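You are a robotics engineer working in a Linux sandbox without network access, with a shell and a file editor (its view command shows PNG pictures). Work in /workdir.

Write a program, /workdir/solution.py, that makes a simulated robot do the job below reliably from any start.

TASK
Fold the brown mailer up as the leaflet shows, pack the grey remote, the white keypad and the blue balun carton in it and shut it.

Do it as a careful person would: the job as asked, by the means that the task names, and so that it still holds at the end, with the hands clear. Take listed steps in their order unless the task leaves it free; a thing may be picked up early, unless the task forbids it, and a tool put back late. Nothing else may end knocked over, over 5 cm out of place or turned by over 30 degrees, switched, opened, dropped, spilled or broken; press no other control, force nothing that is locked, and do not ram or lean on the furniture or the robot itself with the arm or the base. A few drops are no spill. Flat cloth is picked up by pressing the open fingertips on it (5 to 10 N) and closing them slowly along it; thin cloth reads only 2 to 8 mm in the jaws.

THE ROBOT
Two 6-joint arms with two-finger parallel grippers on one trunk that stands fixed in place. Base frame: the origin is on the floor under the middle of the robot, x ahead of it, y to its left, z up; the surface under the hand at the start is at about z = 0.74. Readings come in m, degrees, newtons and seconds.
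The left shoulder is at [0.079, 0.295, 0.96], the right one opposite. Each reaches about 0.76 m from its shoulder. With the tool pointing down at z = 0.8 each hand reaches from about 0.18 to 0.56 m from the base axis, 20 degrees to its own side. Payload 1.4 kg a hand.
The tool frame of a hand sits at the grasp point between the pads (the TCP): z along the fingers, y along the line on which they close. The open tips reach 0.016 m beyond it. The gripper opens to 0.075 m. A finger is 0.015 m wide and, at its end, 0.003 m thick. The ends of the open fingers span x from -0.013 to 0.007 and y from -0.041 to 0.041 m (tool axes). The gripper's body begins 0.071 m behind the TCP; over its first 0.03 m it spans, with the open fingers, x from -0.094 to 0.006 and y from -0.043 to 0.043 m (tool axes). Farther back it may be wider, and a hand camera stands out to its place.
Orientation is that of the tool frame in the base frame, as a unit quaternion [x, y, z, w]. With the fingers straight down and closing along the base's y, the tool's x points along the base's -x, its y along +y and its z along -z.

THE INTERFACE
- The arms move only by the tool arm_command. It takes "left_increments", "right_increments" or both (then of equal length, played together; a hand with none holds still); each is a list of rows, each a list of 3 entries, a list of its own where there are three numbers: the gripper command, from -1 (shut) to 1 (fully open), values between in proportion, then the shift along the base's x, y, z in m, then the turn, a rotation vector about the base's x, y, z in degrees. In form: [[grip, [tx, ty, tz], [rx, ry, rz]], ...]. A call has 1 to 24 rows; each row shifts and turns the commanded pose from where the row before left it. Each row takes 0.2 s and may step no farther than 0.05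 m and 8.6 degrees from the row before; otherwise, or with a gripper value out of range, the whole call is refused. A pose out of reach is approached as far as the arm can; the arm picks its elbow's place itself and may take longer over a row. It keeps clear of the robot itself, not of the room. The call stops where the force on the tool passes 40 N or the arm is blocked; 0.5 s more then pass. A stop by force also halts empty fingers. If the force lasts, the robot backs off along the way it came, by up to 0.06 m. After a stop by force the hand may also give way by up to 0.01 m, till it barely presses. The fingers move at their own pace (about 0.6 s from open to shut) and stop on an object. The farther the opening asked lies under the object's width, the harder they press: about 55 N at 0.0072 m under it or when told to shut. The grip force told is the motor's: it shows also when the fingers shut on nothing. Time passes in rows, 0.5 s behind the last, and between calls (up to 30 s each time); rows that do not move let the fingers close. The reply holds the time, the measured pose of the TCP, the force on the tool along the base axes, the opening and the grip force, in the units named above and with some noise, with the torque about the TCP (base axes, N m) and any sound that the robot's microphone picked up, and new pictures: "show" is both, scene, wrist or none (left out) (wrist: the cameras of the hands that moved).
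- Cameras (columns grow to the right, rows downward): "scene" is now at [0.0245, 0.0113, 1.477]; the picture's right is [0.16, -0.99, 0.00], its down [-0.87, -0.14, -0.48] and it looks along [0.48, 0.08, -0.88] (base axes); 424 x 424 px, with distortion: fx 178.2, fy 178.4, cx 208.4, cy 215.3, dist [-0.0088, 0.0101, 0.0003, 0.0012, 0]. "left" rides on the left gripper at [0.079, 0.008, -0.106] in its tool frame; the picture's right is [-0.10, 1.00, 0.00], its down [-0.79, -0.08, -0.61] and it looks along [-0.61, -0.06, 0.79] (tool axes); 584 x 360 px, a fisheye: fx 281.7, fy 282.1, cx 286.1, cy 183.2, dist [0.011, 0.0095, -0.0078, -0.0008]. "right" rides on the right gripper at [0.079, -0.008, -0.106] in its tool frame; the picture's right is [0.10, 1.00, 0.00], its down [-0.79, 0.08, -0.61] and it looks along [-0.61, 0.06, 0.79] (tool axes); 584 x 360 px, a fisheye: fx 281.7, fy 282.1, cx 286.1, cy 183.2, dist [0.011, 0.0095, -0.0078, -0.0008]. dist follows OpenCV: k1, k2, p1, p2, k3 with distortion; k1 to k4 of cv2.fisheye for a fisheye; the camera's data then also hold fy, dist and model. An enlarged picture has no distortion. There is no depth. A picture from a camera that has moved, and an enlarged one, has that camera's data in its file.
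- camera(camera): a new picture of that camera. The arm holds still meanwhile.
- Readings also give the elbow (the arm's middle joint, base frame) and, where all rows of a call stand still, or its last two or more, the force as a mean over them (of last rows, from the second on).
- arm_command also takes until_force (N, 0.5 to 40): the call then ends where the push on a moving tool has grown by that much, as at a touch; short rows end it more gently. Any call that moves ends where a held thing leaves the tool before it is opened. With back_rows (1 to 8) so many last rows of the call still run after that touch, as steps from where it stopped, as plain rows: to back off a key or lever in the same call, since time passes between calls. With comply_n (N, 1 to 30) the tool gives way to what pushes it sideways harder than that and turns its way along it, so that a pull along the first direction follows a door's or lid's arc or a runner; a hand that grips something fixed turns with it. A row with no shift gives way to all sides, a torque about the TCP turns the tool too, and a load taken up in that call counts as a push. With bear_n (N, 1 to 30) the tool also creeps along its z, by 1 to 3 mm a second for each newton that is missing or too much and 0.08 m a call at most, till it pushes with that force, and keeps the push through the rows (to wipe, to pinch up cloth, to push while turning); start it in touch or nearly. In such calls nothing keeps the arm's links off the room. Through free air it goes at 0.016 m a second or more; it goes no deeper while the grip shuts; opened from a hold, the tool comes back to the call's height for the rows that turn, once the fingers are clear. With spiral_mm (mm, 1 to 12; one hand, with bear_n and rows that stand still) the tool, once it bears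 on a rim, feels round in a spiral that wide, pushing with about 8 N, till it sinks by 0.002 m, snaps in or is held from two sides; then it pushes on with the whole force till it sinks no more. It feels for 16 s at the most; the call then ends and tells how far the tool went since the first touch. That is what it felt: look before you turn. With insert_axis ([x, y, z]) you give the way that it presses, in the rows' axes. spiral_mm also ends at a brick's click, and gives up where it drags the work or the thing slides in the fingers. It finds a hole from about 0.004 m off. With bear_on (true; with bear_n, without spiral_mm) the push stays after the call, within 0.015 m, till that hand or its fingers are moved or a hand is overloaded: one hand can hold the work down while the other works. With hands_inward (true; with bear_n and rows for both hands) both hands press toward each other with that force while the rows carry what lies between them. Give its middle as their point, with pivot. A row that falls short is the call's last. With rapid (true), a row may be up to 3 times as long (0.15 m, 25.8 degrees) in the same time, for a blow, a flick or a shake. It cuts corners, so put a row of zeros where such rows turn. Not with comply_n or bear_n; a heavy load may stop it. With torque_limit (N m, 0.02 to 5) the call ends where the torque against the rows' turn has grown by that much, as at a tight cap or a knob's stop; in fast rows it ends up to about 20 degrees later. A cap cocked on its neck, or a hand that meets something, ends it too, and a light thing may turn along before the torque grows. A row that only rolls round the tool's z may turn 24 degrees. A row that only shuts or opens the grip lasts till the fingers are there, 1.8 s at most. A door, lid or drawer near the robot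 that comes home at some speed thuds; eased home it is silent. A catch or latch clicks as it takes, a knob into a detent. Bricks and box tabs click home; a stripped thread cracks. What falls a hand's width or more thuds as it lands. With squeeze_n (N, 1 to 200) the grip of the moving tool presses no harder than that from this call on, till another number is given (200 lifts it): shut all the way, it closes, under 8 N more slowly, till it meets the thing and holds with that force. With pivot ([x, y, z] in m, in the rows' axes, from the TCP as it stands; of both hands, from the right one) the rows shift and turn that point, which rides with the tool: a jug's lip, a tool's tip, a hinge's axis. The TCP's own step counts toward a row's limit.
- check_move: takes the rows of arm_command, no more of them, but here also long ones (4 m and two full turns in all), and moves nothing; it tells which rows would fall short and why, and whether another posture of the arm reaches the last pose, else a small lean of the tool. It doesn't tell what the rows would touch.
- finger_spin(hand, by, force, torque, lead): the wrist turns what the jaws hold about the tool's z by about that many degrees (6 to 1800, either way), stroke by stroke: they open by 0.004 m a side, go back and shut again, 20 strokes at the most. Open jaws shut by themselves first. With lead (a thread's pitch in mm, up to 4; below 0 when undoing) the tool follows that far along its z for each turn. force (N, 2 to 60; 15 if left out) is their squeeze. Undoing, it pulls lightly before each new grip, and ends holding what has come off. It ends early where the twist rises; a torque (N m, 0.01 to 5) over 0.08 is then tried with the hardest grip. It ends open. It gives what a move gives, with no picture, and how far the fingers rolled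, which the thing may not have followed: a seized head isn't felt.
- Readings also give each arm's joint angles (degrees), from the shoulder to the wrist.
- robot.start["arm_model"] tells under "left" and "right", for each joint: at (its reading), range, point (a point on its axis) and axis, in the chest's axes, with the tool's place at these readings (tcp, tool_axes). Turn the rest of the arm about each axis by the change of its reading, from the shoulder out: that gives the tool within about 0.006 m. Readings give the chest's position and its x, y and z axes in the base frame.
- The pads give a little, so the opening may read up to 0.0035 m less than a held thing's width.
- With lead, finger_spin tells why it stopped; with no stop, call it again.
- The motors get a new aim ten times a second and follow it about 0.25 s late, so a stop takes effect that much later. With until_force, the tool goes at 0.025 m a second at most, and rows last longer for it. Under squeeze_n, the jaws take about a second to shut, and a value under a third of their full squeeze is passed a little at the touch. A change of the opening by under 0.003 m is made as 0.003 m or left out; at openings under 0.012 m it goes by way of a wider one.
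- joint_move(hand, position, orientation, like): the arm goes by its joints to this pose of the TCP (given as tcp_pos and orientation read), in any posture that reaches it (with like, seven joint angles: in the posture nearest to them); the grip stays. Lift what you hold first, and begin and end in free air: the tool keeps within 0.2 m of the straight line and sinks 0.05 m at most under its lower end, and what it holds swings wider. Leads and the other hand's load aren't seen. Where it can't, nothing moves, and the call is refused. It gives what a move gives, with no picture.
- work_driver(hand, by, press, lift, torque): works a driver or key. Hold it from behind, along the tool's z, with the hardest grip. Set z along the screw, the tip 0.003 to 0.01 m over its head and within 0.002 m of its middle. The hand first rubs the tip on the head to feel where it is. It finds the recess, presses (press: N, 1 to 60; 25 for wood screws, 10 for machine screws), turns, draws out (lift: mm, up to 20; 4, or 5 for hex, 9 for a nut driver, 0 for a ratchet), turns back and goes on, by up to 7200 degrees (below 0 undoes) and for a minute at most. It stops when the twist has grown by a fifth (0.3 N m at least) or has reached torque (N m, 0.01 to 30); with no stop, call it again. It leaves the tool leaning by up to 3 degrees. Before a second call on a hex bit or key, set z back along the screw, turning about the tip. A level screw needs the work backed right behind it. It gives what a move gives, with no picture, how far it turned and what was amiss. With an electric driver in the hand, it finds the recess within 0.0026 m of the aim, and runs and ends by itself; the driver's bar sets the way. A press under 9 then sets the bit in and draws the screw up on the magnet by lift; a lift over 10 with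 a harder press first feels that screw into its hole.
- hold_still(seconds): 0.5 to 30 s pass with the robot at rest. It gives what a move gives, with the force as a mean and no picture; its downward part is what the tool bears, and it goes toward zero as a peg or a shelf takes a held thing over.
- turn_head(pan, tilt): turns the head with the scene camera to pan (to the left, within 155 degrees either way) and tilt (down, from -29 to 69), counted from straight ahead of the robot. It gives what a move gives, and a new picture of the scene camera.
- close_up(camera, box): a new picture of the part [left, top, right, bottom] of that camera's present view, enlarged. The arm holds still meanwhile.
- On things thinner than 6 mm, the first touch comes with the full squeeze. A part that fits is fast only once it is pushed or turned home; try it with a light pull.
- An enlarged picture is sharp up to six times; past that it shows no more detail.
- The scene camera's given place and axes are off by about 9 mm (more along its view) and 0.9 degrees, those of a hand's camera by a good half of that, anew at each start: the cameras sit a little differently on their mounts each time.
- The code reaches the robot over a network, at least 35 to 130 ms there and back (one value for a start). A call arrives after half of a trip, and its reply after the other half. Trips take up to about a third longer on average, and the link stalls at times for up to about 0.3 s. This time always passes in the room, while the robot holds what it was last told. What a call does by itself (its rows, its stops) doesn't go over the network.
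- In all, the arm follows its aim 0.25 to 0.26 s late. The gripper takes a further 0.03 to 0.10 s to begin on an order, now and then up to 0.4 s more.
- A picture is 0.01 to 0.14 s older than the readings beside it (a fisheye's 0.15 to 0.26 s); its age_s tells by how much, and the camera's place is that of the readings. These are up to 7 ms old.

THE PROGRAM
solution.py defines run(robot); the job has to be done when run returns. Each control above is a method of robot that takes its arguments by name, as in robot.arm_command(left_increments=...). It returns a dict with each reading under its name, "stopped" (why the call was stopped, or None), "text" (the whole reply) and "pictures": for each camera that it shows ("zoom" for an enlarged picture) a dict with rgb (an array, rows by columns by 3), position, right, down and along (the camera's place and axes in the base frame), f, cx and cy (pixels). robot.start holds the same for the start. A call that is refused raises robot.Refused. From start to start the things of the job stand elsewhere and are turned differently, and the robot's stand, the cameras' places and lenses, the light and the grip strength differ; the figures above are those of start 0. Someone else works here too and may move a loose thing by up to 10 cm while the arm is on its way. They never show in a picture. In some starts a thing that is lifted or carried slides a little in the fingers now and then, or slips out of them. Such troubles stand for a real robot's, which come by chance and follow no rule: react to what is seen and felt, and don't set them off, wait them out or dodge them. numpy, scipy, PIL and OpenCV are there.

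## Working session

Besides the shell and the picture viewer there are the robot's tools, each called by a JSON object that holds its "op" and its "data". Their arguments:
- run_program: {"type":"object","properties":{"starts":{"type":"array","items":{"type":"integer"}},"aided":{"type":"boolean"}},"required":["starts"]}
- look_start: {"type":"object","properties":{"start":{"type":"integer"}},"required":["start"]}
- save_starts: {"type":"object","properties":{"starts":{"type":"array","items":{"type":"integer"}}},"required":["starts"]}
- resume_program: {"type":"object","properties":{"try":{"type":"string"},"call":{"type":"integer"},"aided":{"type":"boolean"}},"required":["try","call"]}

Start 0 reads:
time_s: 0.0
left_tcp_pos: [0.3329, 0.2152, 0.9527]
left_orientation: [0.005, 1.0, -0.001, 0.004]
left_ft_force: [-0.4, 0.1, -0.9]
left_moment: [-0.02, -0.01, 0.01]
left_finger_gap: 0.075
left_finger_force: 0.1
left_joint angles: [15.1, 12.0, 0.0, 97.4, 70.1, 90.0, 14.5]
left_elbow: [0.1321, 0.28, 1.218]
right_tcp_pos: [0.328, -0.0717, 0.9528]
right_orientation: [-0.004, 1.0, -0.001, 0.005]
right_ft_force: [-0.3, -0.6, -0.4]
right_moment: [-0.02, -0.03, -0.02]
right_finger_gap: 0.075
right_finger_force: 0.0
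right_joint angles: [36.4, 25.4, 0.0, 79.5, 74.7, 90.4, 36.0]
right_elbow: [0.1669, -0.221, 1.199]
chest position: [-0.0001, -0.0002, 0.96]
chest axes: [[1.0, -0.0002, 0.0], [0.0002, 1.0, 0.0], [0.0, 0.0, 1.0]]
head pan, tilt: [9.1, 61.2]
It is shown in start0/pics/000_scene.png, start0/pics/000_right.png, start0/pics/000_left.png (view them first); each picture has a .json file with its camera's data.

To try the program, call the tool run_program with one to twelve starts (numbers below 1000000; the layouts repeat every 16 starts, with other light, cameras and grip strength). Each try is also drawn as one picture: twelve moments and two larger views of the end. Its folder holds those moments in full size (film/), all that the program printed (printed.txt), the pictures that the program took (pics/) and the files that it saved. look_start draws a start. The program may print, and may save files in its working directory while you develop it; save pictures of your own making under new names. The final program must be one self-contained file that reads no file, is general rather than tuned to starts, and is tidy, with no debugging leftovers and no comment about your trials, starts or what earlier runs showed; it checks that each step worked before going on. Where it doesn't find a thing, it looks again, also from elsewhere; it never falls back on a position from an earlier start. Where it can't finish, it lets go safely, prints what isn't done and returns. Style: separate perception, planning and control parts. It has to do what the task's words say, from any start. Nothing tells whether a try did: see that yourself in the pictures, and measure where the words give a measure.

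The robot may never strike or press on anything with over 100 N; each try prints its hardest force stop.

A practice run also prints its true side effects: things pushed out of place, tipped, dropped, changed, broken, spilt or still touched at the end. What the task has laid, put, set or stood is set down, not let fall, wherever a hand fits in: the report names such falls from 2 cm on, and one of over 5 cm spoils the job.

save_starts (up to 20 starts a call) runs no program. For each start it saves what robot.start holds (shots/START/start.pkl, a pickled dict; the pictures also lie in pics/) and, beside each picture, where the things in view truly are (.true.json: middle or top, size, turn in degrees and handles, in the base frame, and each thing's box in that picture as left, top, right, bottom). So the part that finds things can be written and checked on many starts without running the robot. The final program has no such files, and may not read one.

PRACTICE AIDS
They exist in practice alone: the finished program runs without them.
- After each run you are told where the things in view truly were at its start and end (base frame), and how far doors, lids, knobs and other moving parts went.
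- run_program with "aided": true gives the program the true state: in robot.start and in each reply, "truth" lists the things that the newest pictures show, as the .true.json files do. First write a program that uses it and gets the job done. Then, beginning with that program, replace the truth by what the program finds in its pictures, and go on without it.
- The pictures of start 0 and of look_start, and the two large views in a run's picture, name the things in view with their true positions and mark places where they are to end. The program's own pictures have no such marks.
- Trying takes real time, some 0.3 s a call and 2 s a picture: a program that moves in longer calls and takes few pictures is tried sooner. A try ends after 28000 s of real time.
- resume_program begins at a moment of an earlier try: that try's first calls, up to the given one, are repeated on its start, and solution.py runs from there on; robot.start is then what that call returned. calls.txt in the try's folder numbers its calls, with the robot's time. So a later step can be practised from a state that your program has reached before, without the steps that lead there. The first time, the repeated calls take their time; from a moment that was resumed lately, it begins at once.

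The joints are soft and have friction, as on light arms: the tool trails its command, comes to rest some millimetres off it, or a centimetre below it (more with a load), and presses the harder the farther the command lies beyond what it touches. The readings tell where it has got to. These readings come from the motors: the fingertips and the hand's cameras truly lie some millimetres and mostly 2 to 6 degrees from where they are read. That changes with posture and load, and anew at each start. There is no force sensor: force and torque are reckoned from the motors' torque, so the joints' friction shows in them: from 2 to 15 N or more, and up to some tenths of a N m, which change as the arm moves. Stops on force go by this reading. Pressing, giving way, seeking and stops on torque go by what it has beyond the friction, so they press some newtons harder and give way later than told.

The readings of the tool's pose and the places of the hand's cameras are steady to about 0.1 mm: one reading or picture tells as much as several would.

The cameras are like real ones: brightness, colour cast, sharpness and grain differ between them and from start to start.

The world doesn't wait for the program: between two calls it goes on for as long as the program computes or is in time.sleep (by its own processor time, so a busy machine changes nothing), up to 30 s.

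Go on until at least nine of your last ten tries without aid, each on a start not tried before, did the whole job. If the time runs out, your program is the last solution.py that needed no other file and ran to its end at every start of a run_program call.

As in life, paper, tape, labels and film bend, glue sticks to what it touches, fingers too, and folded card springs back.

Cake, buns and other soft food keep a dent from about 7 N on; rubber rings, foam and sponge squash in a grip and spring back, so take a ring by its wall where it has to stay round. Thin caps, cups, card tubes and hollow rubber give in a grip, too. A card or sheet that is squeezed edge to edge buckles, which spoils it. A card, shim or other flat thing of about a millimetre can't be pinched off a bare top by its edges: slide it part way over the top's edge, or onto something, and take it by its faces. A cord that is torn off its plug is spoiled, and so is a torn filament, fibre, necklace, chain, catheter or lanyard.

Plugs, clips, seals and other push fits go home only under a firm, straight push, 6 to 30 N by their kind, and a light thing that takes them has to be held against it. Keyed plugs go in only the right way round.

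```bash
cd /workdir; ls -laR . | head -60; cat start0/pics/*.json; nproc; free -g; python3 -V
```

```text
.:
total 16
drwxr-xr-x  4 agent agent 4096 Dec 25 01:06 .
drwxr-xr-x 22 root  root  4096 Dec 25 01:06 ..
drwxr-xr-x  2 agent agent 4096 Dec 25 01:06 pics
drwxr-xr-x  3 agent agent 4096 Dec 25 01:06 start0

./pics:
total 8
drwxr-xr-x 2 agent agent 4096 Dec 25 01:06 .
drwxr-xr-x 4 agent agent 4096 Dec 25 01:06 ..

./start0:
total 12
drwxr-xr-x 3 agent agent 4096 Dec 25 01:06 .
drwxr-xr-x 4 agent agent 4096 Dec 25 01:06 ..
drwxr-xr-x 2 agent agent 4096 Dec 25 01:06 pics

./start0/pics:
total 836
drwxr-xr-x 2 agent agent   4096 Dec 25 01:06 .
drwxr-xr-x 3 agent agent   4096 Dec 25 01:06 ..
-rw-r--r-- 1 agent agent    276 Jan  1  1970 000_left.json
-rw-r--r-- 1 agent agent 309689 Jan  1  1970 000_left.png
-rw-r--r-- 1 agent agent    276 Jan  1  1970 000_right.json
-rw-r--r-- 1 agent agent 281671 Jan  1  1970 000_right.png
-rw-r--r-- 1 agent agent    273 Jan  1  1970 000_scene.json
-rw-r--r-- 1 agent agent 238636 Jan  1  1970 000_scene.png
{"position": [0.2521, 0.2247, 1.0587], "right": [0.1084, 0.9941, -0.0003], "down": [0.7809, -0.0849, 0.6189], "along": [0.6152, -0.0674, -0.7855], "f": 281.7, "cx": 286.1, "cy": 183.2, "fy": 282.1, "dist": [0.011, 0.0095, -0.0078, -0.0008], "model": "fisheye", "age_s": 0.208}{"position": [0.2486, -0.0791, 1.0591], "right": [-0.1043, 0.9945, -0.0023], "down": [0.7804, 0.0833, 0.6198], "along": [0.6166, 0.0629, -0.7848], "f": 281.7, "cx": 286.1, "cy": 183.2, "fy": 282.1, "dist": [0.011, 0.0095, -0.0078, -0.0008], "model": "fisheye", "age_s": 0.175}{"position": [0.0245, 0.0113, 1.477], "right": [0.1574, -0.9875, 0.0], "down": [-0.8653, -0.1379, -0.482], "along": [0.476, 0.0758, -0.8762], "f": 178.2, "cx": 208.4, "cy": 215.3, "fy": 178.4, "dist":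 [-0.0088, 0.0101, 0.0003, 0.0012, 0], "model": "radial", "age_s": 0.048}2
               total        used        free      shared  buff/cache   available
Mem:               3           0           3           0           0           3
Swap:              0           0           0
Python 3.13.15
```

View /workdir/start0/pics/000_scene.png

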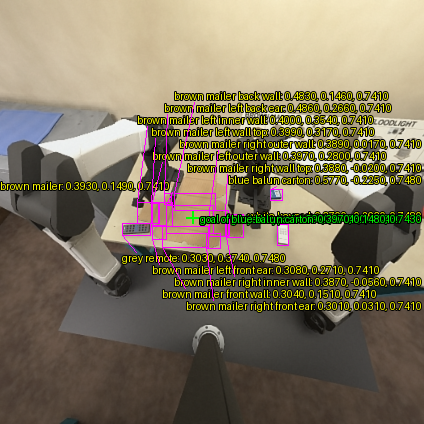

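View /workdir/start0/pics/000_right.png

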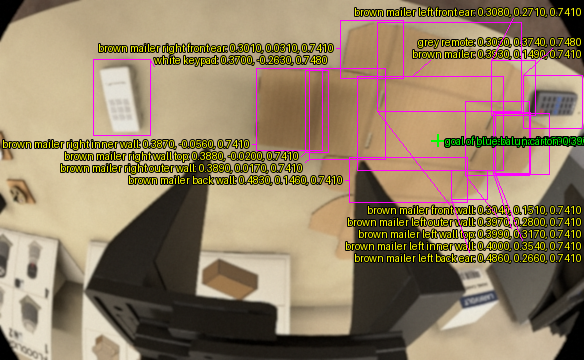

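View /workdir/start0/pics/000_left.png

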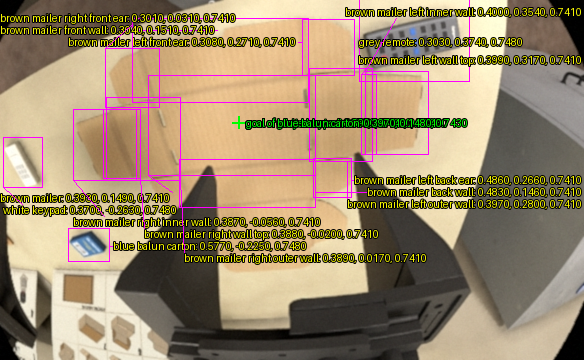

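{"op": "save_starts", "data": {"starts": [0,1,2,3,4,5,6,7,8,9,10,11,12,13,14,15]}}

```text
shots/0: start.pkl, pics/000_scene.true.json, pics/000_right.true.json, pics/000_left.true.json
shots/1: start.pkl, pics/000_scene.true.json, pics/000_right.true.json, pics/000_left.true.json
shots/2: start.pkl, pics/000_scene.true.json, pics/000_right.true.json, pics/000_left.true.json
shots/3: start.pkl, pics/000_scene.true.json, pics/000_right.true.json, pics/000_left.true.json
shots/4: start.pkl, pics/000_scene.true.json, pics/000_right.true.json, pics/000_left.true.json
shots/5: start.pkl, pics/000_scene.true.json, pics/000_right.true.json, pics/000_left.true.json
shots/6: start.pkl, pics/000_scene.true.json, pics/000_right.true.json, pics/000_left.true.json
shots/7: start.pkl, pics/000_scene.true.json, pics/000_right.true.json, pics/000_left.true.json
shots/8: start.pkl, pics/000_scene.true.json, pics/000_right.true.json, pics/000_left.true.json
shots/9: start.pkl, pics/000_scene.true.json, pics/000_right.true.json, pics/000_left.true.json
shots/10: start.pkl, pics/000_scene.true.json, pics/000_right.true.json, pics/000_left.true.json
shots/11: start.pkl, pics/000_scene.true.json, pics/000_right.true.json, pics/000_left.true.json
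shots/12: start.pkl, pics/000_scene.true.json, pics/000_right.true.json, pics/000_left.true.json
shots/13: start.pkl, pics/000_scene.true.json, pics/000_right.true.json, pics/000_left.true.json
shots/14: start.pkl, pics/000_scene.true.json, pics/000_right.true.json, pics/000_left.true.json
shots/15: start.pkl, pics/000_scene.true.json, pics/000_right.true.json, pics/000_left.true.json
```

{"op": "look_start", "data": {"start": 1}}

```text
time_s: 0.0
left_tcp_pos: [0.275, -0.0089, 0.953]
left_orientation: [0.004, 1.0, -0.002, 0.005]
left_ft_force: [-0.7, 0.9, -1.6]
left_moment: [-0.01, 0.02, -0.02]
left_finger_gap: 0.075
left_finger_force: 0.0
left_joint angles: [50.2, 29.2, 0.0, 73.8, 76.5, 90.3, 49.7]
left_elbow: [0.1548, 0.186, 1.1898]
right_tcp_pos: [0.2693, -0.3233, 0.9522]
right_orientation: [-0.005, 1.0, 0.004, 0.002]
right_ft_force: [-0.9, 0.3, 0.1]
right_moment: [0.02, 0.0, 0.02]
right_finger_gap: 0.075
right_finger_force: 0.1
right_joint angles: [-5.4, -3.7, 0.0, 114.4, 69.0, 89.5, -6.1]
right_elbow: [0.0631, -0.2999, 1.223]
chest position: [0.0, 0.0, 0.9601]
chest axes: [[1.0, 0.0, 0.0], [0.0, 1.0, 0.0], [0.0, 0.0, 1.0]]
head pan, tilt: [-15.7, 61.5]
pictures: runs/002_start1/pics/000_scene.png, runs/002_start1/pics/000_right.png, runs/002_start1/pics/000_left.png
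```

```bash
cd /workdir; ls -R shots/0 runs; python3 -c "
import json
for c in ['scene','left']:
    d=json.load(open(f'shots/0/pics/000_{c}.true.json'))
    print(type(d))
    for t in (d if isinstance(d,list) else d.items()): print(t)
"; python3 -c "
import pickle
d=pickle.load(open('shots/0/start.pkl','rb'))
for k,v in d.items():
    if k=='pictures':
        for c,p in v.items(): print(c,{a:(b if a!='rgb' else b.shape) for a,b in p.items()})
    else: print(k,v)
"; pip list 2>/dev/null
```

```text
runs:
002_start1

runs/002_start1:
pics

runs/002_start1/pics:
000_left.json
000_left.png
000_right.json
000_right.png
000_scene.json
000_scene.png

shots/0:
pics
start.pkl

shots/0/pics:
000_left.json
000_left.png
000_left.true.json
000_right.json
000_right.png
000_right.true.json
000_scene.json
000_scene.png
000_scene.true.json
<class 'dict'>
('time_s', 0.0)
('things', [{'name': 'brown mailer', 'centre': [0.393, 0.149, 0.741], 'size': [0.196, 0.113, 0.003], 'yaw': -92.0, 'tilt': 0, 'foot_top_z': [0.74, 0.743], 'box': [166, 205, 213, 233]}, {'name': 'grey remote', 'centre': [0.303, 0.374, 0.748], 'size': [0.042, 0.118, 0.016], 'yaw': -168.0, 'tilt': 0, 'foot_top_z': [0.74, 0.756], 'box': [122, 223, 150, 235]}, {'name': 'brown mailer inside', 'top': [0.397, 0.148, 0.743], 'size': [0.152, 0.086], 'yaw': -92.0}, {'name': 'white keypad', 'centre': [0.37, -0.263, 0.748], 'size': [0.042, 0.088, 0.016], 'yaw': -90.0, 'tilt': 0, 'foot_top_z': [0.74, 0.756], 'box': [277, 224, 288, 245]}, {'name': 'blue balun carton', 'centre': [0.577, -0.225, 0.748], 'size': [0.05, 0.076, 0.016], 'yaw': 12.0, 'tilt': 0, 'foot_top_z': [0.74, 0.756], 'box': [270, 189, 282, 200]}, {'name': 'brown mailer left front ear', 'centre': [0.308, 0.271, 0.741], 'handles': [[0.313, 0.291, 0.741]], 'moves': 'turns',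 'axis': [1.0, -0.03, 0.0], 'pivot': [0.306, 0.246, 0.741], 'now': -0.0, 'shut_open': [90.0, 0.0], 'box': [152, 225, 166, 239]}, {'name': 'brown mailer right inner wall', 'centre': [0.387, -0.056, 0.741], 'handles': [[0.386, -0.082, 0.741]], 'moves': 'turns', 'axis': [-1.0, 0.03, 0.0], 'pivot': [0.388, -0.023, 0.741], 'now': 0.0, 'shut_open': [90.0, 0.0], 'box': [226, 214, 243, 237]}, {'name': 'brown mailer front wall', 'centre': [0.304, 0.151, 0.741], 'moves': 'turns', 'axis': [0.03, 1.0, 0.0], 'pivot': [0.337, 0.15, 0.741], 'now': 0.0, 'shut_open': [90.0, 0.0], 'box': [162, 226, 208, 247]}, {'name': 'brown mailer right wall top', 'centre': [0.388, -0.02, 0.741], 'moves': 'turns', 'axis': [-1.0, 0.03, 0.0], 'pivot': [0.388, -0.017, 0.741], 'now': 0.0, 'shut_open': [90.0, 0.0], 'box': [225, 214, 229, 235]}, {'name': 'brown mailer left outer wall', 'centre': [0.397, 0.28, 0.741], 'moves': 'turns', 'axis': [1.0, -0.03, 0.0], 'pivot': [0.396, 0.247, 0.741], 'now': -0.0, 'shut_open': [90.0, 0.0], 'box': [152, 202, 172, 226]}, {'name': 'brown mailer right front ear', 'centre': [0.301, 0.031, 0.741], 'handles': [[0.304, 0.012, 0.741]], 'moves': 'turns', 'axis': [-1.0, 0.03, 0.0], 'pivot': [0.3, 0.057, 0.741], 'now': -0.0, 'shut_open': [90.0, 0.0], 'box': [206, 233, 220, 248]}, {'name': 'brown mailer right outer wall', 'centre': [0.389, 0.017, 0.741], 'moves': 'turns', 'axis': [-1.0, 0.03, 0.0], 'pivot': [0.39, 0.05, 0.741], 'now': -0.0, 'shut_open': [90.0, 0.0], 'box': [209, 210, 228, 236]}, {'name': 'brown mailer left wall top', 'centre': [0.399, 0.317, 0.741], 'moves': 'turns', 'axis': [1.0, -0.03, 0.0], 'pivot': [0.399, 0.314, 0.741], 'now': 0.0, 'shut_open': [90.0, 0.0], 'box': [151, 203, 159, 223]}, {'name': 'brown mailer left inner wall', 'centre': [0.4, 0.354, 0.741], 'handles':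 [[0.401, 0.379, 0.741]], 'moves': 'turns', 'axis': [1.0, -0.03, 0.0], 'pivot': [0.399, 0.321, 0.741], 'now': 0.0, 'shut_open': [90.0, 0.0], 'box': [137, 202, 158, 223]}, {'name': 'brown mailer left back ear', 'centre': [0.486, 0.266, 0.741], 'handles': [[0.482, 0.285, 0.741]], 'moves': 'turns', 'axis': [1.0, -0.03, 0.0], 'pivot': [0.487, 0.241, 0.741], 'now': 0.0, 'shut_open': [90.0, 0.0], 'box': [164, 193, 171, 204]}, {'name': 'brown mailer back wall', 'centre': [0.483, 0.146, 0.741], 'moves': 'turns', 'axis': [-0.03, -1.0, 0.0], 'pivot': [0.45, 0.147, 0.741], 'now': -0.0, 'shut_open': [90.0, 0.0], 'box': [174, 193, 215, 210]}])
<class 'dict'>
('time_s', 0.0)
('things', [{'name': 'brown mailer', 'centre': [0.393, 0.149, 0.741], 'size': [0.196, 0.113, 0.003], 'yaw': -92.0, 'tilt': 0, 'foot_top_z': [0.74, 0.743], 'box': [148, 75, 315, 175]}, {'name': 'grey remote', 'centre': [0.303, 0.374, 0.748], 'size': [0.042, 0.118, 0.016], 'yaw': -168.0, 'tilt': 0, 'foot_top_z': [0.74, 0.756], 'box': [359, -2, 469, 81]}, {'name': 'brown mailer inside', 'top': [0.397, 0.148, 0.743], 'size': [0.152, 0.086], 'yaw': -92.0}, {'name': 'white keypad', 'centre': [0.37, -0.263, 0.748], 'size': [0.042, 0.088, 0.016], 'yaw': -90.0, 'tilt': 0, 'foot_top_z': [0.74, 0.756], 'box': [3, 137, 42, 187]}, {'name': 'blue balun carton', 'centre': [0.577, -0.225, 0.748], 'size': [0.05, 0.076, 0.016], 'yaw': 12.0, 'tilt': 0, 'foot_top_z': [0.74, 0.756], 'box': [68, 228, 109, 261]}, {'name': 'brown mailer left front ear', 'centre': [0.308, 0.271, 0.741], 'handles': [[0.313, 0.291, 0.741]], 'moves': 'turns', 'axis': [1.0, -0.03, 0.0], 'pivot': [0.306, 0.246, 0.741], 'now': -0.0, 'shut_open': [90.0, 0.0], 'box': [302, 19, 354, 75]}, {'name': 'brown mailer right inner wall', 'centre': [0.387, -0.056, 0.741],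 'handles': [[0.386, -0.082, 0.741]], 'moves': 'turns', 'axis': [-1.0, 0.03, 0.0], 'pivot': [0.388, -0.023, 0.741], 'now': 0.0, 'shut_open': [90.0, 0.0], 'box': [73, 109, 136, 180]}, {'name': 'brown mailer front wall', 'centre': [0.304, 0.151, 0.741], 'moves': 'turns', 'axis': [0.03, 1.0, 0.0], 'pivot': [0.337, 0.15, 0.741], 'now': 0.0, 'shut_open': [90.0, 0.0], 'box': [132, 18, 308, 102]}, {'name': 'brown mailer right wall top', 'centre': [0.388, -0.02, 0.741], 'moves': 'turns', 'axis': [-1.0, 0.03, 0.0], 'pivot': [0.388, -0.017, 0.741], 'now': 0.0, 'shut_open': [90.0, 0.0], 'box': [103, 109, 140, 178]}, {'name': 'brown mailer left outer wall', 'centre': [0.397, 0.28, 0.741], 'moves': 'turns', 'axis': [1.0, -0.03, 0.0], 'pivot': [0.396, 0.247, 0.741], 'now': -0.0, 'shut_open': [90.0, 0.0], 'box': [309, 68, 372, 161]}, {'name': 'brown mailer right front ear', 'centre': [0.301, 0.031, 0.741], 'handles': [[0.304, 0.012, 0.741]], 'moves': 'turns', 'axis': [-1.0, 0.03, 0.0], 'pivot': [0.3, 0.057, 0.741], 'now': -0.0, 'shut_open': [90.0, 0.0], 'box': [105, 48, 159, 107]}, {'name': 'brown mailer right outer wall', 'centre': [0.389, 0.017, 0.741], 'moves': 'turns', 'axis': [-1.0, 0.03, 0.0], 'pivot': [0.39, 0.05, 0.741], 'now': -0.0, 'shut_open': [90.0, 0.0], 'box': [106, 97, 180, 180]}, {'name': 'brown mailer left wall top', 'centre': [0.399, 0.317, 0.741], 'moves': 'turns', 'axis': [1.0, -0.03, 0.0], 'pivot': [0.399, 0.314, 0.741], 'now': 0.0, 'shut_open': [90.0, 0.0], 'box': [361, 74, 376, 154]}, {'name': 'brown mailer left inner wall', 'centre': [0.4, 0.354, 0.741], 'handles': [[0.401, 0.379, 0.741]], 'moves': 'turns', 'axis': [1.0, -0.03, 0.0], 'pivot': [0.399, 0.321, 0.741], 'now': 0.0, 'shut_open': [90.0, 0.0], 'box': [365, 71, 428, 154]}, {'name': 'brown mailer left back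 ear', 'centre': [0.486, 0.266, 0.741], 'handles': [[0.482, 0.285, 0.741]], 'moves': 'turns', 'axis': [1.0, -0.03, 0.0], 'pivot': [0.487, 0.241, 0.741], 'now': 0.0, 'shut_open': [90.0, 0.0], 'box': [313, 158, 351, 197]}, {'name': 'brown mailer back wall', 'centre': [0.483, 0.146, 0.741], 'moves': 'turns', 'axis': [-0.03, -1.0, 0.0], 'pivot': [0.45, 0.147, 0.741], 'now': -0.0, 'shut_open': [90.0, 0.0], 'box': [179, 159, 315, 207]}])
stopped None
text time_s: 0.0
left_tcp_pos: [0.3329, 0.2152, 0.9527]
left_orientation: [0.005, 1.0, -0.001, 0.004]
left_ft_force: [-0.4, 0.1, -0.9]
left_moment: [-0.02, -0.01, 0.01]
left_finger_gap: 0.075
left_finger_force: 0.1
left_joint angles: [15.1, 12.0, 0.0, 97.4, 70.1, 90.0, 14.5]
left_elbow: [0.1321, 0.28, 1.218]
right_tcp_pos: [0.328, -0.0717, 0.9528]
right_orientation: [-0.004, 1.0, -0.001, 0.005]
right_ft_force: [-0.3, -0.6, -0.4]
right_moment: [-0.02, -0.03, -0.02]
right_finger_gap: 0.075
right_finger_force: 0.0
right_joint angles: [36.4, 25.4, 0.0, 79.5, 74.7, 90.4, 36.0]
right_elbow: [0.1669, -0.221, 1.199]
chest position: [-0.0001, -0.0002, 0.96]
chest axes: [[1.0, -0.0002, 0.0], [0.0002, 1.0, 0.0], [0.0, 0.0, 1.0]]
head pan, tilt: [9.1, 61.2]
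time_s 0.0
left_tcp_pos [0.3329, 0.2152, 0.9527]
left_orientation [0.005, 1.0, -0.001, 0.004]
left_ft_force [-0.4, 0.1, -0.9]
left_moment [-0.02, -0.01, 0.01]
left_finger_gap 0.075
left_finger_force 0.1
left_joint angles [15.1, 12.0, 0.0, 97.4, 70.1, 90.0, 14.5]
left_elbow [0.1321, 0.28, 1.218]
right_tcp_pos [0.328, -0.0717, 0.9528]
right_orientation [-0.004, 1.0, -0.001, 0.005]
right_ft_force [-0.3, -0.6, -0.4]
right_moment [-0.02, -0.03, -0.02]
right_finger_gap 0.075
right_finger_force 0.0
right_joint angles [36.4, 25.4, 0.0, 79.5, 74.7, 90.4, 36.0]
right_elbow [0.1669, -0.221, 1.199]
chest position [-0.0001, -0.0002, 0.96]
chest axes [[1.0, -0.0002, 0.0], [0.0002, 1.0, 0.0], [0.0, 0.0, 1.0]]
head pan, tilt [9.1, 61.2]
scene {'position': array([0.0245, 0.0113, 1.477 ]), 'right': array([ 0.1574, -0.9875,  0.    ]), 'down': array([-0.8653, -0.1379, -0.482 ]), 'along': array([ 0.476 ,  0.0758, -0.8762]), 'f': 178.2, 'cx': 208.4, 'cy': 215.3, 'fy': 178.4, 'dist': array([-0.0088,  0.0101,  0.0003,  0.0012,  0.    ]), 'model': 'radial', 'age_s': 0.048, 'rgb': (424, 424, 3)}
right {'position': array([ 0.2486, -0.0791,  1.0591]), 'right': array([-0.1043,  0.9945, -0.0023]), 'down': array([0.7804, 0.0833, 0.6198]), 'along': array([ 0.6166,  0.0629, -0.7848]), 'f': 281.7, 'cx': 286.1, 'cy': 183.2, 'fy': 282.1, 'dist': array([ 0.011 ,  0.0095, -0.0078, -0.0008]), 'model': 'fisheye', 'age_s': 0.175, 'rgb': (360, 584, 3)}
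left {'position': array([0.2521, 0.2247, 1.0587]), 'right': array([ 1.084e-01,  9.941e-01, -3.000e-04]), 'down': array([ 0.7809, -0.0849,  0.6189]), 'along': array([ 0.6152, -0.0674, -0.7855]), 'f': 281.7, 'cx': 286.1, 'cy': 183.2, 'fy': 282.1, 'dist': array([ 0.011 ,  0.0095, -0.0078, -0.0008]), 'model': 'fisheye', 'age_s': 0.208, 'rgb': (360, 584, 3)}
arm_model {'left': {'at': [15.08, 11.99, 0.0, 97.43, 70.07, 90.04, 14.51], 'range': [[-148.0, 173.0], [-88.0, 118.0], [0.0, 0.0], [2.0, 175.0], [-88.0, 88.0], [2.0, 178.0], [-118.0, 118.0]], 'point': [[0.06, 0.3, -0.0409], [0.0793, 0.2948, 0.0], [0.0793, 0.2948, 0.0], [0.1323, 0.2805, 0.2582], [0.3746, 0.2152, 0.2333], [0.4134, 0.2048, 0.1597], [0.3756, 0.215, 0.124]], 'axis': [[0.0, 0.0, -1.0], [0.2601, 0.9656, 0.0], [0.0, 0.0, 0.0], [0.2601, 0.9656, 0.0], [0.2601, 0.9656, 0.0], [0.9655, -0.2601, 0.0087], [-0.0086, 0.0016, 1.0]], 'slides': [False, False, False, False, False, False, False], 'tcp': [0.3327, 0.2152, -0.0073], 'tool_axes': [[-0.9999, 0.0099, -0.0086], [0.0099, 1.0, -0.0015], [0.0086, -0.0016, -1.0]]}, 'right': {'at': [36.42, 25.37, 0.0, 79.52, 74.71, 90.4, 35.96], 'range': [[-148.0, 173.0], [-88.0, 118.0], [0.0, 0.0], [2.0, 175.0], [-88.0, 88.0], [2.0, 178.0], [-118.0, 118.0]], 'point': [[0.06, -0.3, -0.0409], [0.0761, -0.2881, 0.0], [0.0761, -0.2881, 0.0], [0.1671, -0.2209, 0.2385], [0.37, -0.0712, 0.2335], [0.4022, -0.0475, 0.1598], [0.3708, -0.071, 0.1242]], 'axis': [[0.0, 0.0, 1.0], [-0.5937, 0.8047, 0.0], [0.0, 0.0, 0.0], [-0.5937, 0.8047, 0.0], [-0.5937, 0.8047, 0.0], [-0.8046, -0.5937, -0.0069], [0.0097, -0.0016, -1.0]], 'slides': [False, False, False, False, False, False, False], 'tcp': [0.3281, -0.0715, -0.0072], 'tool_axes': [[-0.9999, -0.008, -0.0097], [-0.008, 1.0, -0.0017], [0.0097, -0.0016, -1.0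]]}}
```

```bash
cd /workdir; python3 -c "
import json,glob
for s in range(16):
    T={}
    for c in ['scene','left','right']:
        d=json.load(open(f'shots/{s}/pics/000_{c}.true.json'))
        for t in d['things']: T[t['name']]=t
    print('---',s)
    for n,t in T.items():
        if 'moves' not in t: print('  ',n,t.get('centre',t.get('top')),t['size'],t['yaw'])
    print('    ',[n[13:] for n,t in T.items() if 'moves' in t and ('lid' in n or 'flap' in n or 'tuck' in n)])
"
python3 -c "
import cv2,numpy as np
ims=[]
for s in range(16):
    im=cv2.imread(f'shots/{s}/pics/000_scene.png')
    im=im[100:300,90:330]
    im=cv2.resize(im,None,fx=2,fy=2,interpolation=cv2.INTER_CUBIC)
    cv2.putText(im,str(s),(5,25),0,1,(0,0,255),2)
    ims.append(im)
M=np.vstack([np.hstack(ims[i*4:i*4+4]) for i in range(4)])
cv2.imwrite('pics/m.png',M)
"
```

```text
--- 0
   brown mailer [0.393, 0.149, 0.741] [0.196, 0.113, 0.003] -92.0
   grey remote [0.303, 0.374, 0.748] [0.042, 0.118, 0.016] -168.0
   brown mailer inside [0.397, 0.148, 0.743] [0.152, 0.086] -92.0
   white keypad [0.37, -0.263, 0.748] [0.042, 0.088, 0.016] -90.0
   blue balun carton [0.577, -0.225, 0.748] [0.05, 0.076, 0.016] 12.0
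     []
--- 1
   brown mailer [0.361, -0.109, 0.741] [0.196, 0.113, 0.003] -80.0
   grey remote [0.474, 0.228, 0.748] [0.042, 0.118, 0.016] -175.0
   brown mailer inside [0.365, -0.108, 0.743] [0.152, 0.086] -80.0
   white keypad [0.28, -0.478, 0.748] [0.042, 0.088, 0.016] -37.0
   blue balun carton [0.466, -0.414, 0.748] [0.05, 0.076, 0.016] 144.0
     []
--- 2
   brown mailer [0.438, 0.025, 0.741] [0.196, 0.113, 0.003] -75.0
   grey remote [0.662, 0.315, 0.748] [0.042, 0.118, 0.016] 131.0
   brown mailer inside [0.442, 0.026, 0.743] [0.152, 0.086] -75.0
   white keypad [0.466, -0.296, 0.748] [0.042, 0.088, 0.016] -92.0
   blue balun carton [0.656, -0.146, 0.748] [0.05, 0.076, 0.016] -147.0
     []
--- 3
   brown mailer [0.476, -0.051, 0.741] [0.196, 0.113, 0.003] 18.0
   grey remote [0.395, 0.393, 0.748] [0.042, 0.118, 0.016] -116.0
   brown mailer inside [0.475, -0.047, 0.743] [0.152, 0.086] 18.0
   white keypad [0.499, -0.242, 0.748] [0.042, 0.088, 0.016] -148.0
   blue balun carton [0.383, -0.35, 0.748] [0.05, 0.076, 0.016] -160.0
   emitter [0.438, -0.63, 0.763] [0.046, 0.046, 0.015] -90.0
   ribbed block [0.438, -0.63, 0.748] [0.06, 0.06, 0.016] -90.0
     ['left lid wing', 'lid', 'tuck flap', 'right lid wing']
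--- 4
   brown mailer [0.292, 0.028, 0.741] [0.196, 0.113, 0.003] -104.0
   grey remote [0.452, 0.37, 0.748] [0.042, 0.118, 0.016] 15.0
   brown mailer inside [0.296, 0.027, 0.743] [0.152, 0.086] -104.0
   white keypad [0.344, -0.412, 0.748] [0.042, 0.088, 0.016] -164.0
   blue balun carton [0.361, -0.259, 0.748] [0.05, 0.076, 0.016] -52.0
     ['left lid wing']
--- 5
   brown mailer [0.373, -0.006, 0.741] [0.196, 0.113, 0.003] -83.0
   grey remote [0.339, 0.347, 0.748] [0.042, 0.118, 0.016] -123.0
   brown mailer inside [0.377, -0.005, 0.743] [0.152, 0.086] -83.0
   white keypad [0.512, -0.228, 0.748] [0.042, 0.088, 0.016] -46.0
   blue balun carton [0.475, -0.409, 0.748] [0.05, 0.076, 0.016] -29.0
     []
--- 6
   brown mailer [0.486, 0.005, 0.741] [0.196, 0.113, 0.003] 62.0
   grey remote [0.34, 0.325, 0.748] [0.042, 0.118, 0.016] 15.0
   brown mailer inside [0.482, 0.007, 0.743] [0.152, 0.086] 62.0
   white keypad [0.478, -0.392, 0.748] [0.042, 0.088, 0.016] 78.0
   blue balun carton [0.274, -0.084, 0.748] [0.05, 0.076, 0.016] -14.0
     ['tuck flap', 'lid', 'right lid wing', 'left lid wing']
--- 7
   brown mailer [0.397, -0.035, 0.741] [0.196, 0.113, 0.003] -78.0
   grey remote [0.336, 0.267, 0.748] [0.042, 0.118, 0.016] 94.0
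   brown mailer inside [0.401, -0.035, 0.743] [0.152, 0.086] -78.0
   white keypad [0.355, -0.294, 0.748] [0.042, 0.088, 0.016] -115.0
   blue balun carton [0.345, -0.478, 0.748] [0.05, 0.076, 0.016] -129.0
     []
--- 8
   brown mailer [0.404, -0.056, 0.741] [0.196, 0.113, 0.003] -81.0
   grey remote [0.433, 0.285, 0.748] [0.042, 0.118, 0.016] -63.0
   brown mailer inside [0.408, -0.055, 0.743] [0.152, 0.086] -81.0
   white keypad [0.31, -0.368, 0.748] [0.042, 0.088, 0.016] 151.0
   blue balun carton [0.486, -0.356, 0.748] [0.05, 0.076, 0.016] 136.0
     []
--- 9
   brown mailer [0.437, -0.094, 0.741] [0.196, 0.113, 0.003] -85.0
   grey remote [0.5, 0.227, 0.748] [0.042, 0.118, 0.016] -177.0
   brown mailer inside [0.441, -0.094, 0.743] [0.152, 0.086] -85.0
   white keypad [0.515, -0.496, 0.748] [0.042, 0.088, 0.016] 6.0
   blue balun carton [0.408, -0.389, 0.748] [0.05, 0.076, 0.016] 160.0
     ['right lid wing']
--- 10
   brown mailer [0.315, -0.104, 0.741] [0.196, 0.113, 0.003] -94.0
   grey remote [0.359, 0.242, 0.748] [0.042, 0.118, 0.016] 15.0
   brown mailer inside [0.319, -0.104, 0.743] [0.152, 0.086] -94.0
   white keypad [0.281, -0.383, 0.748] [0.042, 0.088, 0.016] 90.0
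   blue balun carton [0.497, -0.367, 0.748] [0.05, 0.076, 0.016] -113.0
     []
--- 11
   brown mailer [0.484, -0.174, 0.741] [0.196, 0.113, 0.003] 16.0
   grey remote [0.518, 0.251, 0.748] [0.042, 0.118, 0.016] -117.0
   brown mailer inside [0.483, -0.171, 0.743] [0.152, 0.086] 16.0
   white keypad [0.528, -0.367, 0.748] [0.042, 0.088, 0.016] 67.0
   blue balun carton [0.518, -0.538, 0.748] [0.05, 0.076, 0.016] 6.0
     ['left lid wing', 'tuck flap', 'lid', 'right lid wing']
--- 12
   brown mailer [0.489, -0.12, 0.741] [0.196, 0.113, 0.003] 29.0
   grey remote [0.414, 0.235, 0.748] [0.042, 0.118, 0.016] -96.0
   brown mailer inside [0.487, -0.116, 0.743] [0.152, 0.086] 29.0
   white keypad [0.508, -0.349, 0.748] [0.042, 0.088, 0.016] -72.0
   blue balun carton [0.38, -0.364, 0.748] [0.05, 0.076, 0.016] 105.0
     ['left lid wing', 'lid', 'tuck flap', 'right lid wing']
--- 13
   brown mailer [0.365, 0.071, 0.741] [0.196, 0.113, 0.003] -107.0
   grey remote [0.529, 0.445, 0.748] [0.042, 0.118, 0.016] 85.0
   brown mailer inside [0.369, 0.069, 0.743] [0.152, 0.086] -107.0
   white keypad [0.533, -0.254, 0.748] [0.042, 0.088, 0.016] -65.0
   blue balun carton [0.399, -0.394, 0.748] [0.05, 0.076, 0.016] 171.0
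     []
--- 14
   brown mailer [0.529, -0.12, 0.741] [0.196, 0.113, 0.003] 36.0
   grey remote [0.474, 0.283, 0.748] [0.042, 0.118, 0.016] 41.0
   brown mailer inside [0.527, -0.116, 0.743] [0.152, 0.086] 36.0
   white keypad [0.39, -0.372, 0.748] [0.042, 0.088, 0.016] 155.0
   blue balun carton [0.635, -0.468, 0.748] [0.05, 0.076, 0.016] 179.0
   emitter [0.488, -0.73, 0.763] [0.046, 0.046, 0.015] -90.0
   ribbed block [0.488, -0.73, 0.748] [0.06, 0.06, 0.016] -90.0
     ['left lid wing', 'tuck flap', 'lid', 'right lid wing']
--- 15
   brown mailer [0.391, -0.139, 0.741] [0.196, 0.113, 0.003] -63.0
   grey remote [0.368, 0.186, 0.748] [0.042, 0.118, 0.016] 131.0
   brown mailer inside [0.395, -0.137, 0.743] [0.152, 0.086] -63.0
   white keypad [0.377, -0.414, 0.748] [0.042, 0.088, 0.016] 75.0
   blue balun carton [0.575, -0.298, 0.748] [0.05, 0.076, 0.016] -132.0
     ['left lid wing']
```

View /workdir/pics/m.png

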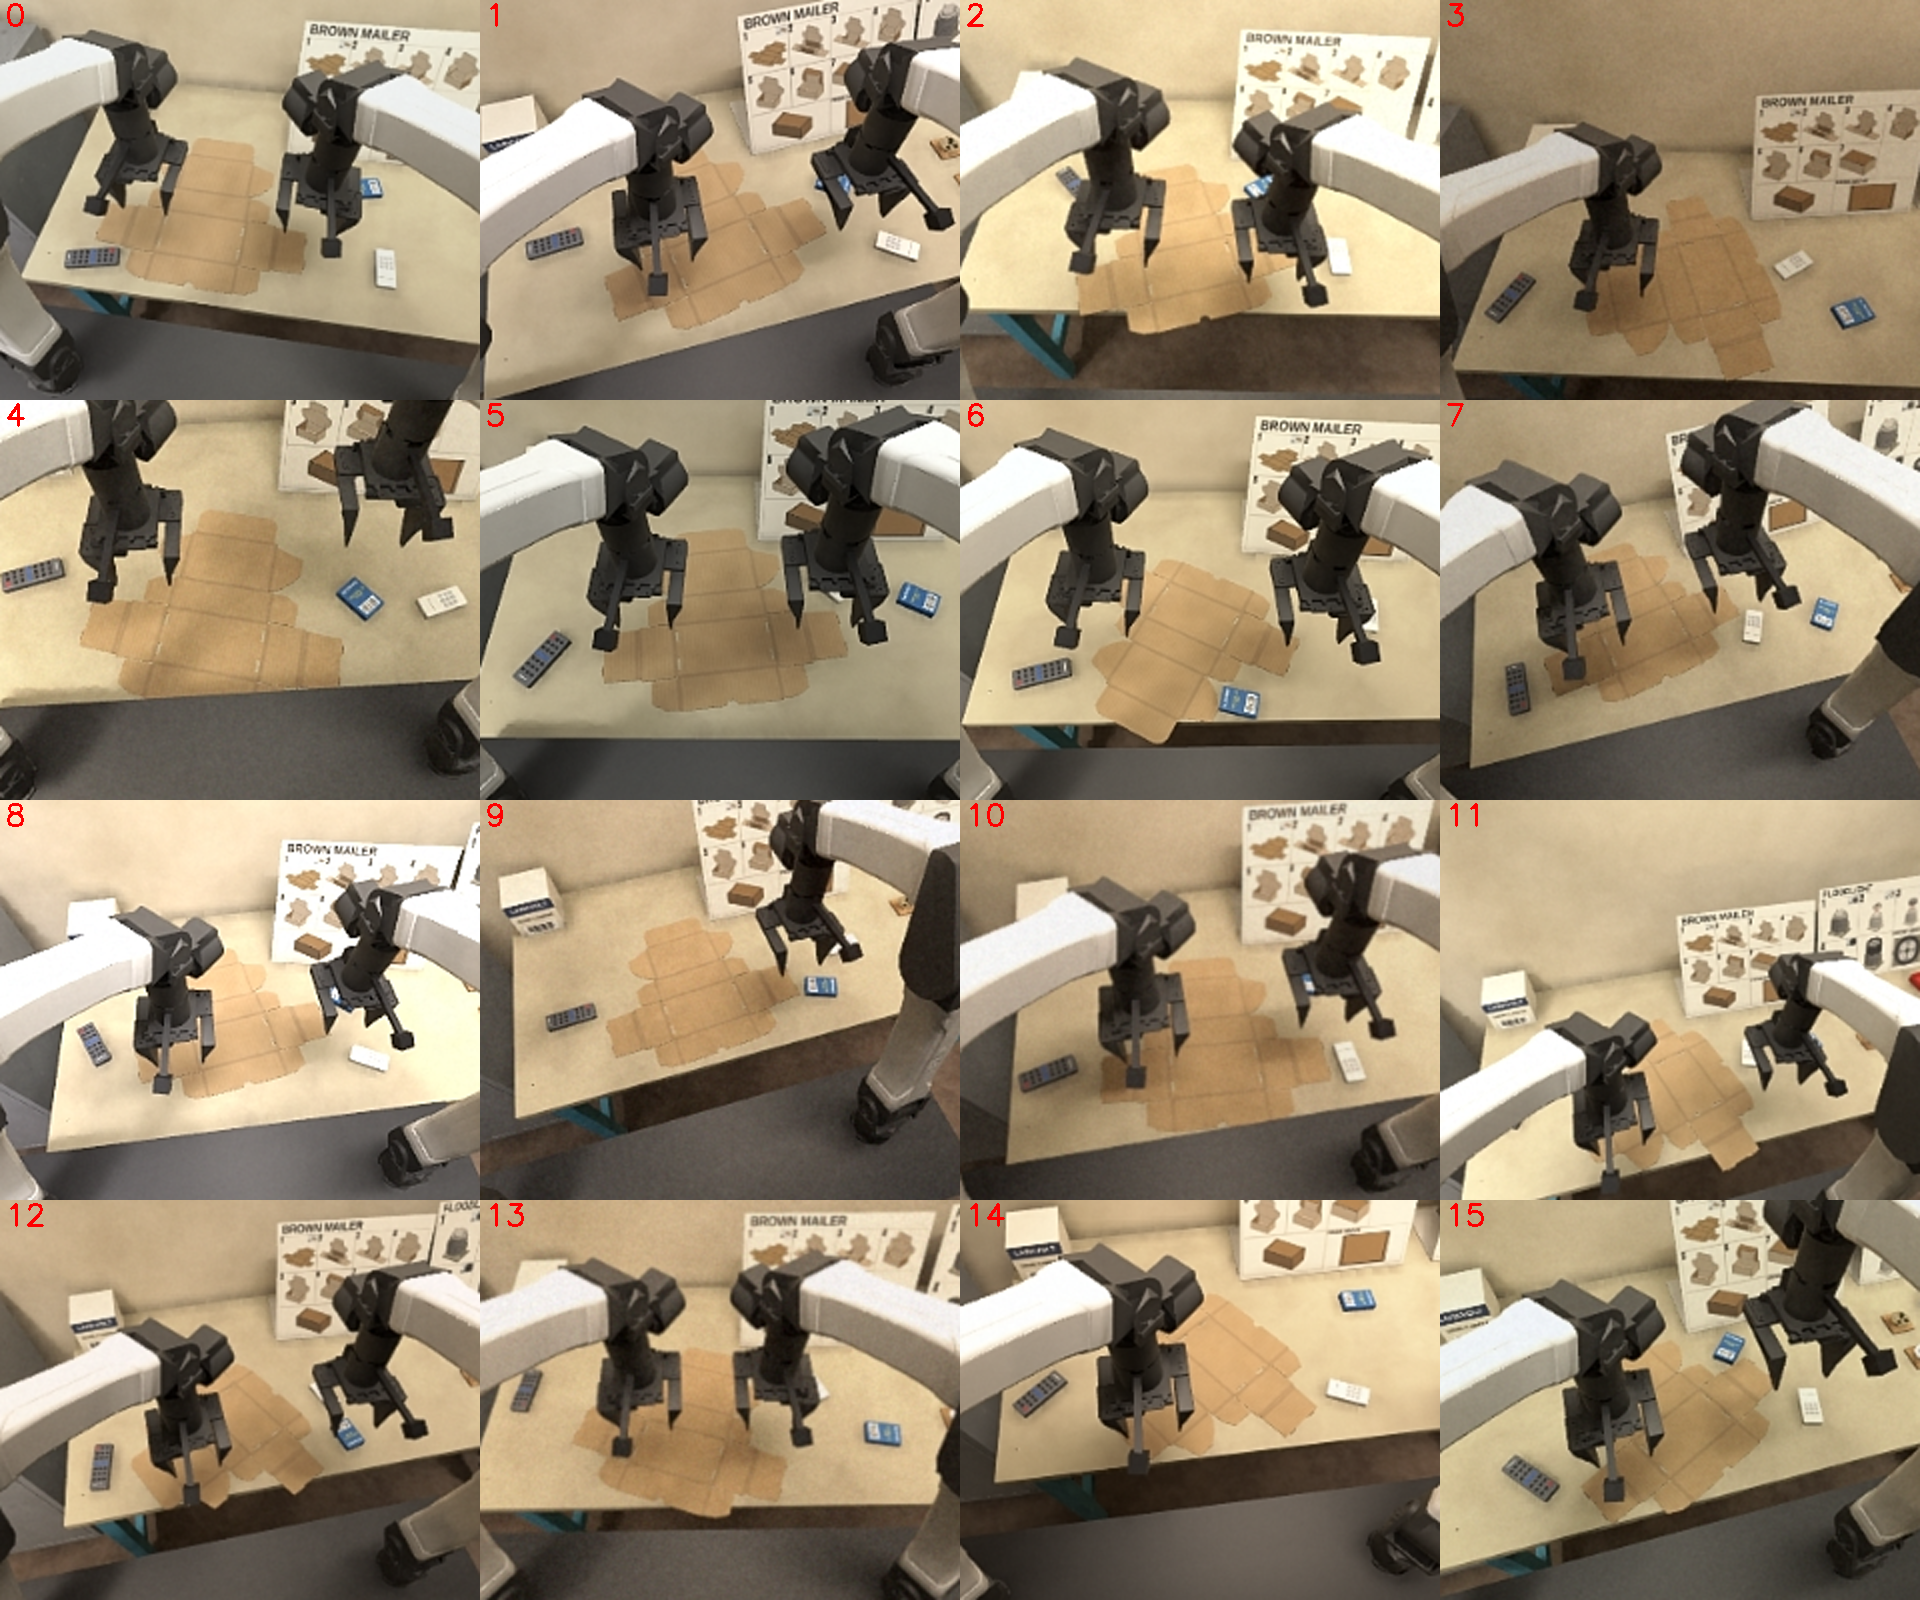

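```bash
cd /workdir; cat > solution.py <<'EOF'
import numpy as np, json
from PIL import Image
def run(robot):
    print([a for a in dir(robot) if not a.startswith('_')])
    r=robot.arm_command(left_increments=[[1,[-0.01,0.03,0.01],[0,0,0]]]*8,right_increments=[[1,[-0.01,-0.045,0.01],[0,0,0]]]*8,show='scene')
    print(r['text'])
    print({k:type(v) for k,v in r.items()})
    for t in r['truth']: print(t)
    r=robot.turn_head(pan=-8,tilt=45)
    print(r['text'])
    p=r['pictures']['scene']
    def pr(X):
        d=np.array(X)-p['position']; z=d@p['along']
        return p['cx']+p['f']*(d@p['right'])/z, p['cy']+p['f']*(d@p['down'])/z
    u,v=pr([0.78,-0.2,0.85]); print(u,v)
    u=int(u);v=int(v)
    r=robot.close_up(camera='scene',box=[u-50,v-50,u+50,v+50])
    print(r['text']); print({a:(b if a!='rgb' else b.shape) for a,b in r['pictures']['zoom'].items()})
    u,v=pr([0.46,0.15,0.74]); u=int(u);v=int(v)
    r=robot.close_up(camera='scene',box=[u-70,v-70,u+70,v+70])
    print(r['text'])
    for t in r.get('truth',[]): print(t)
EOF
```

```text
(no output)
```

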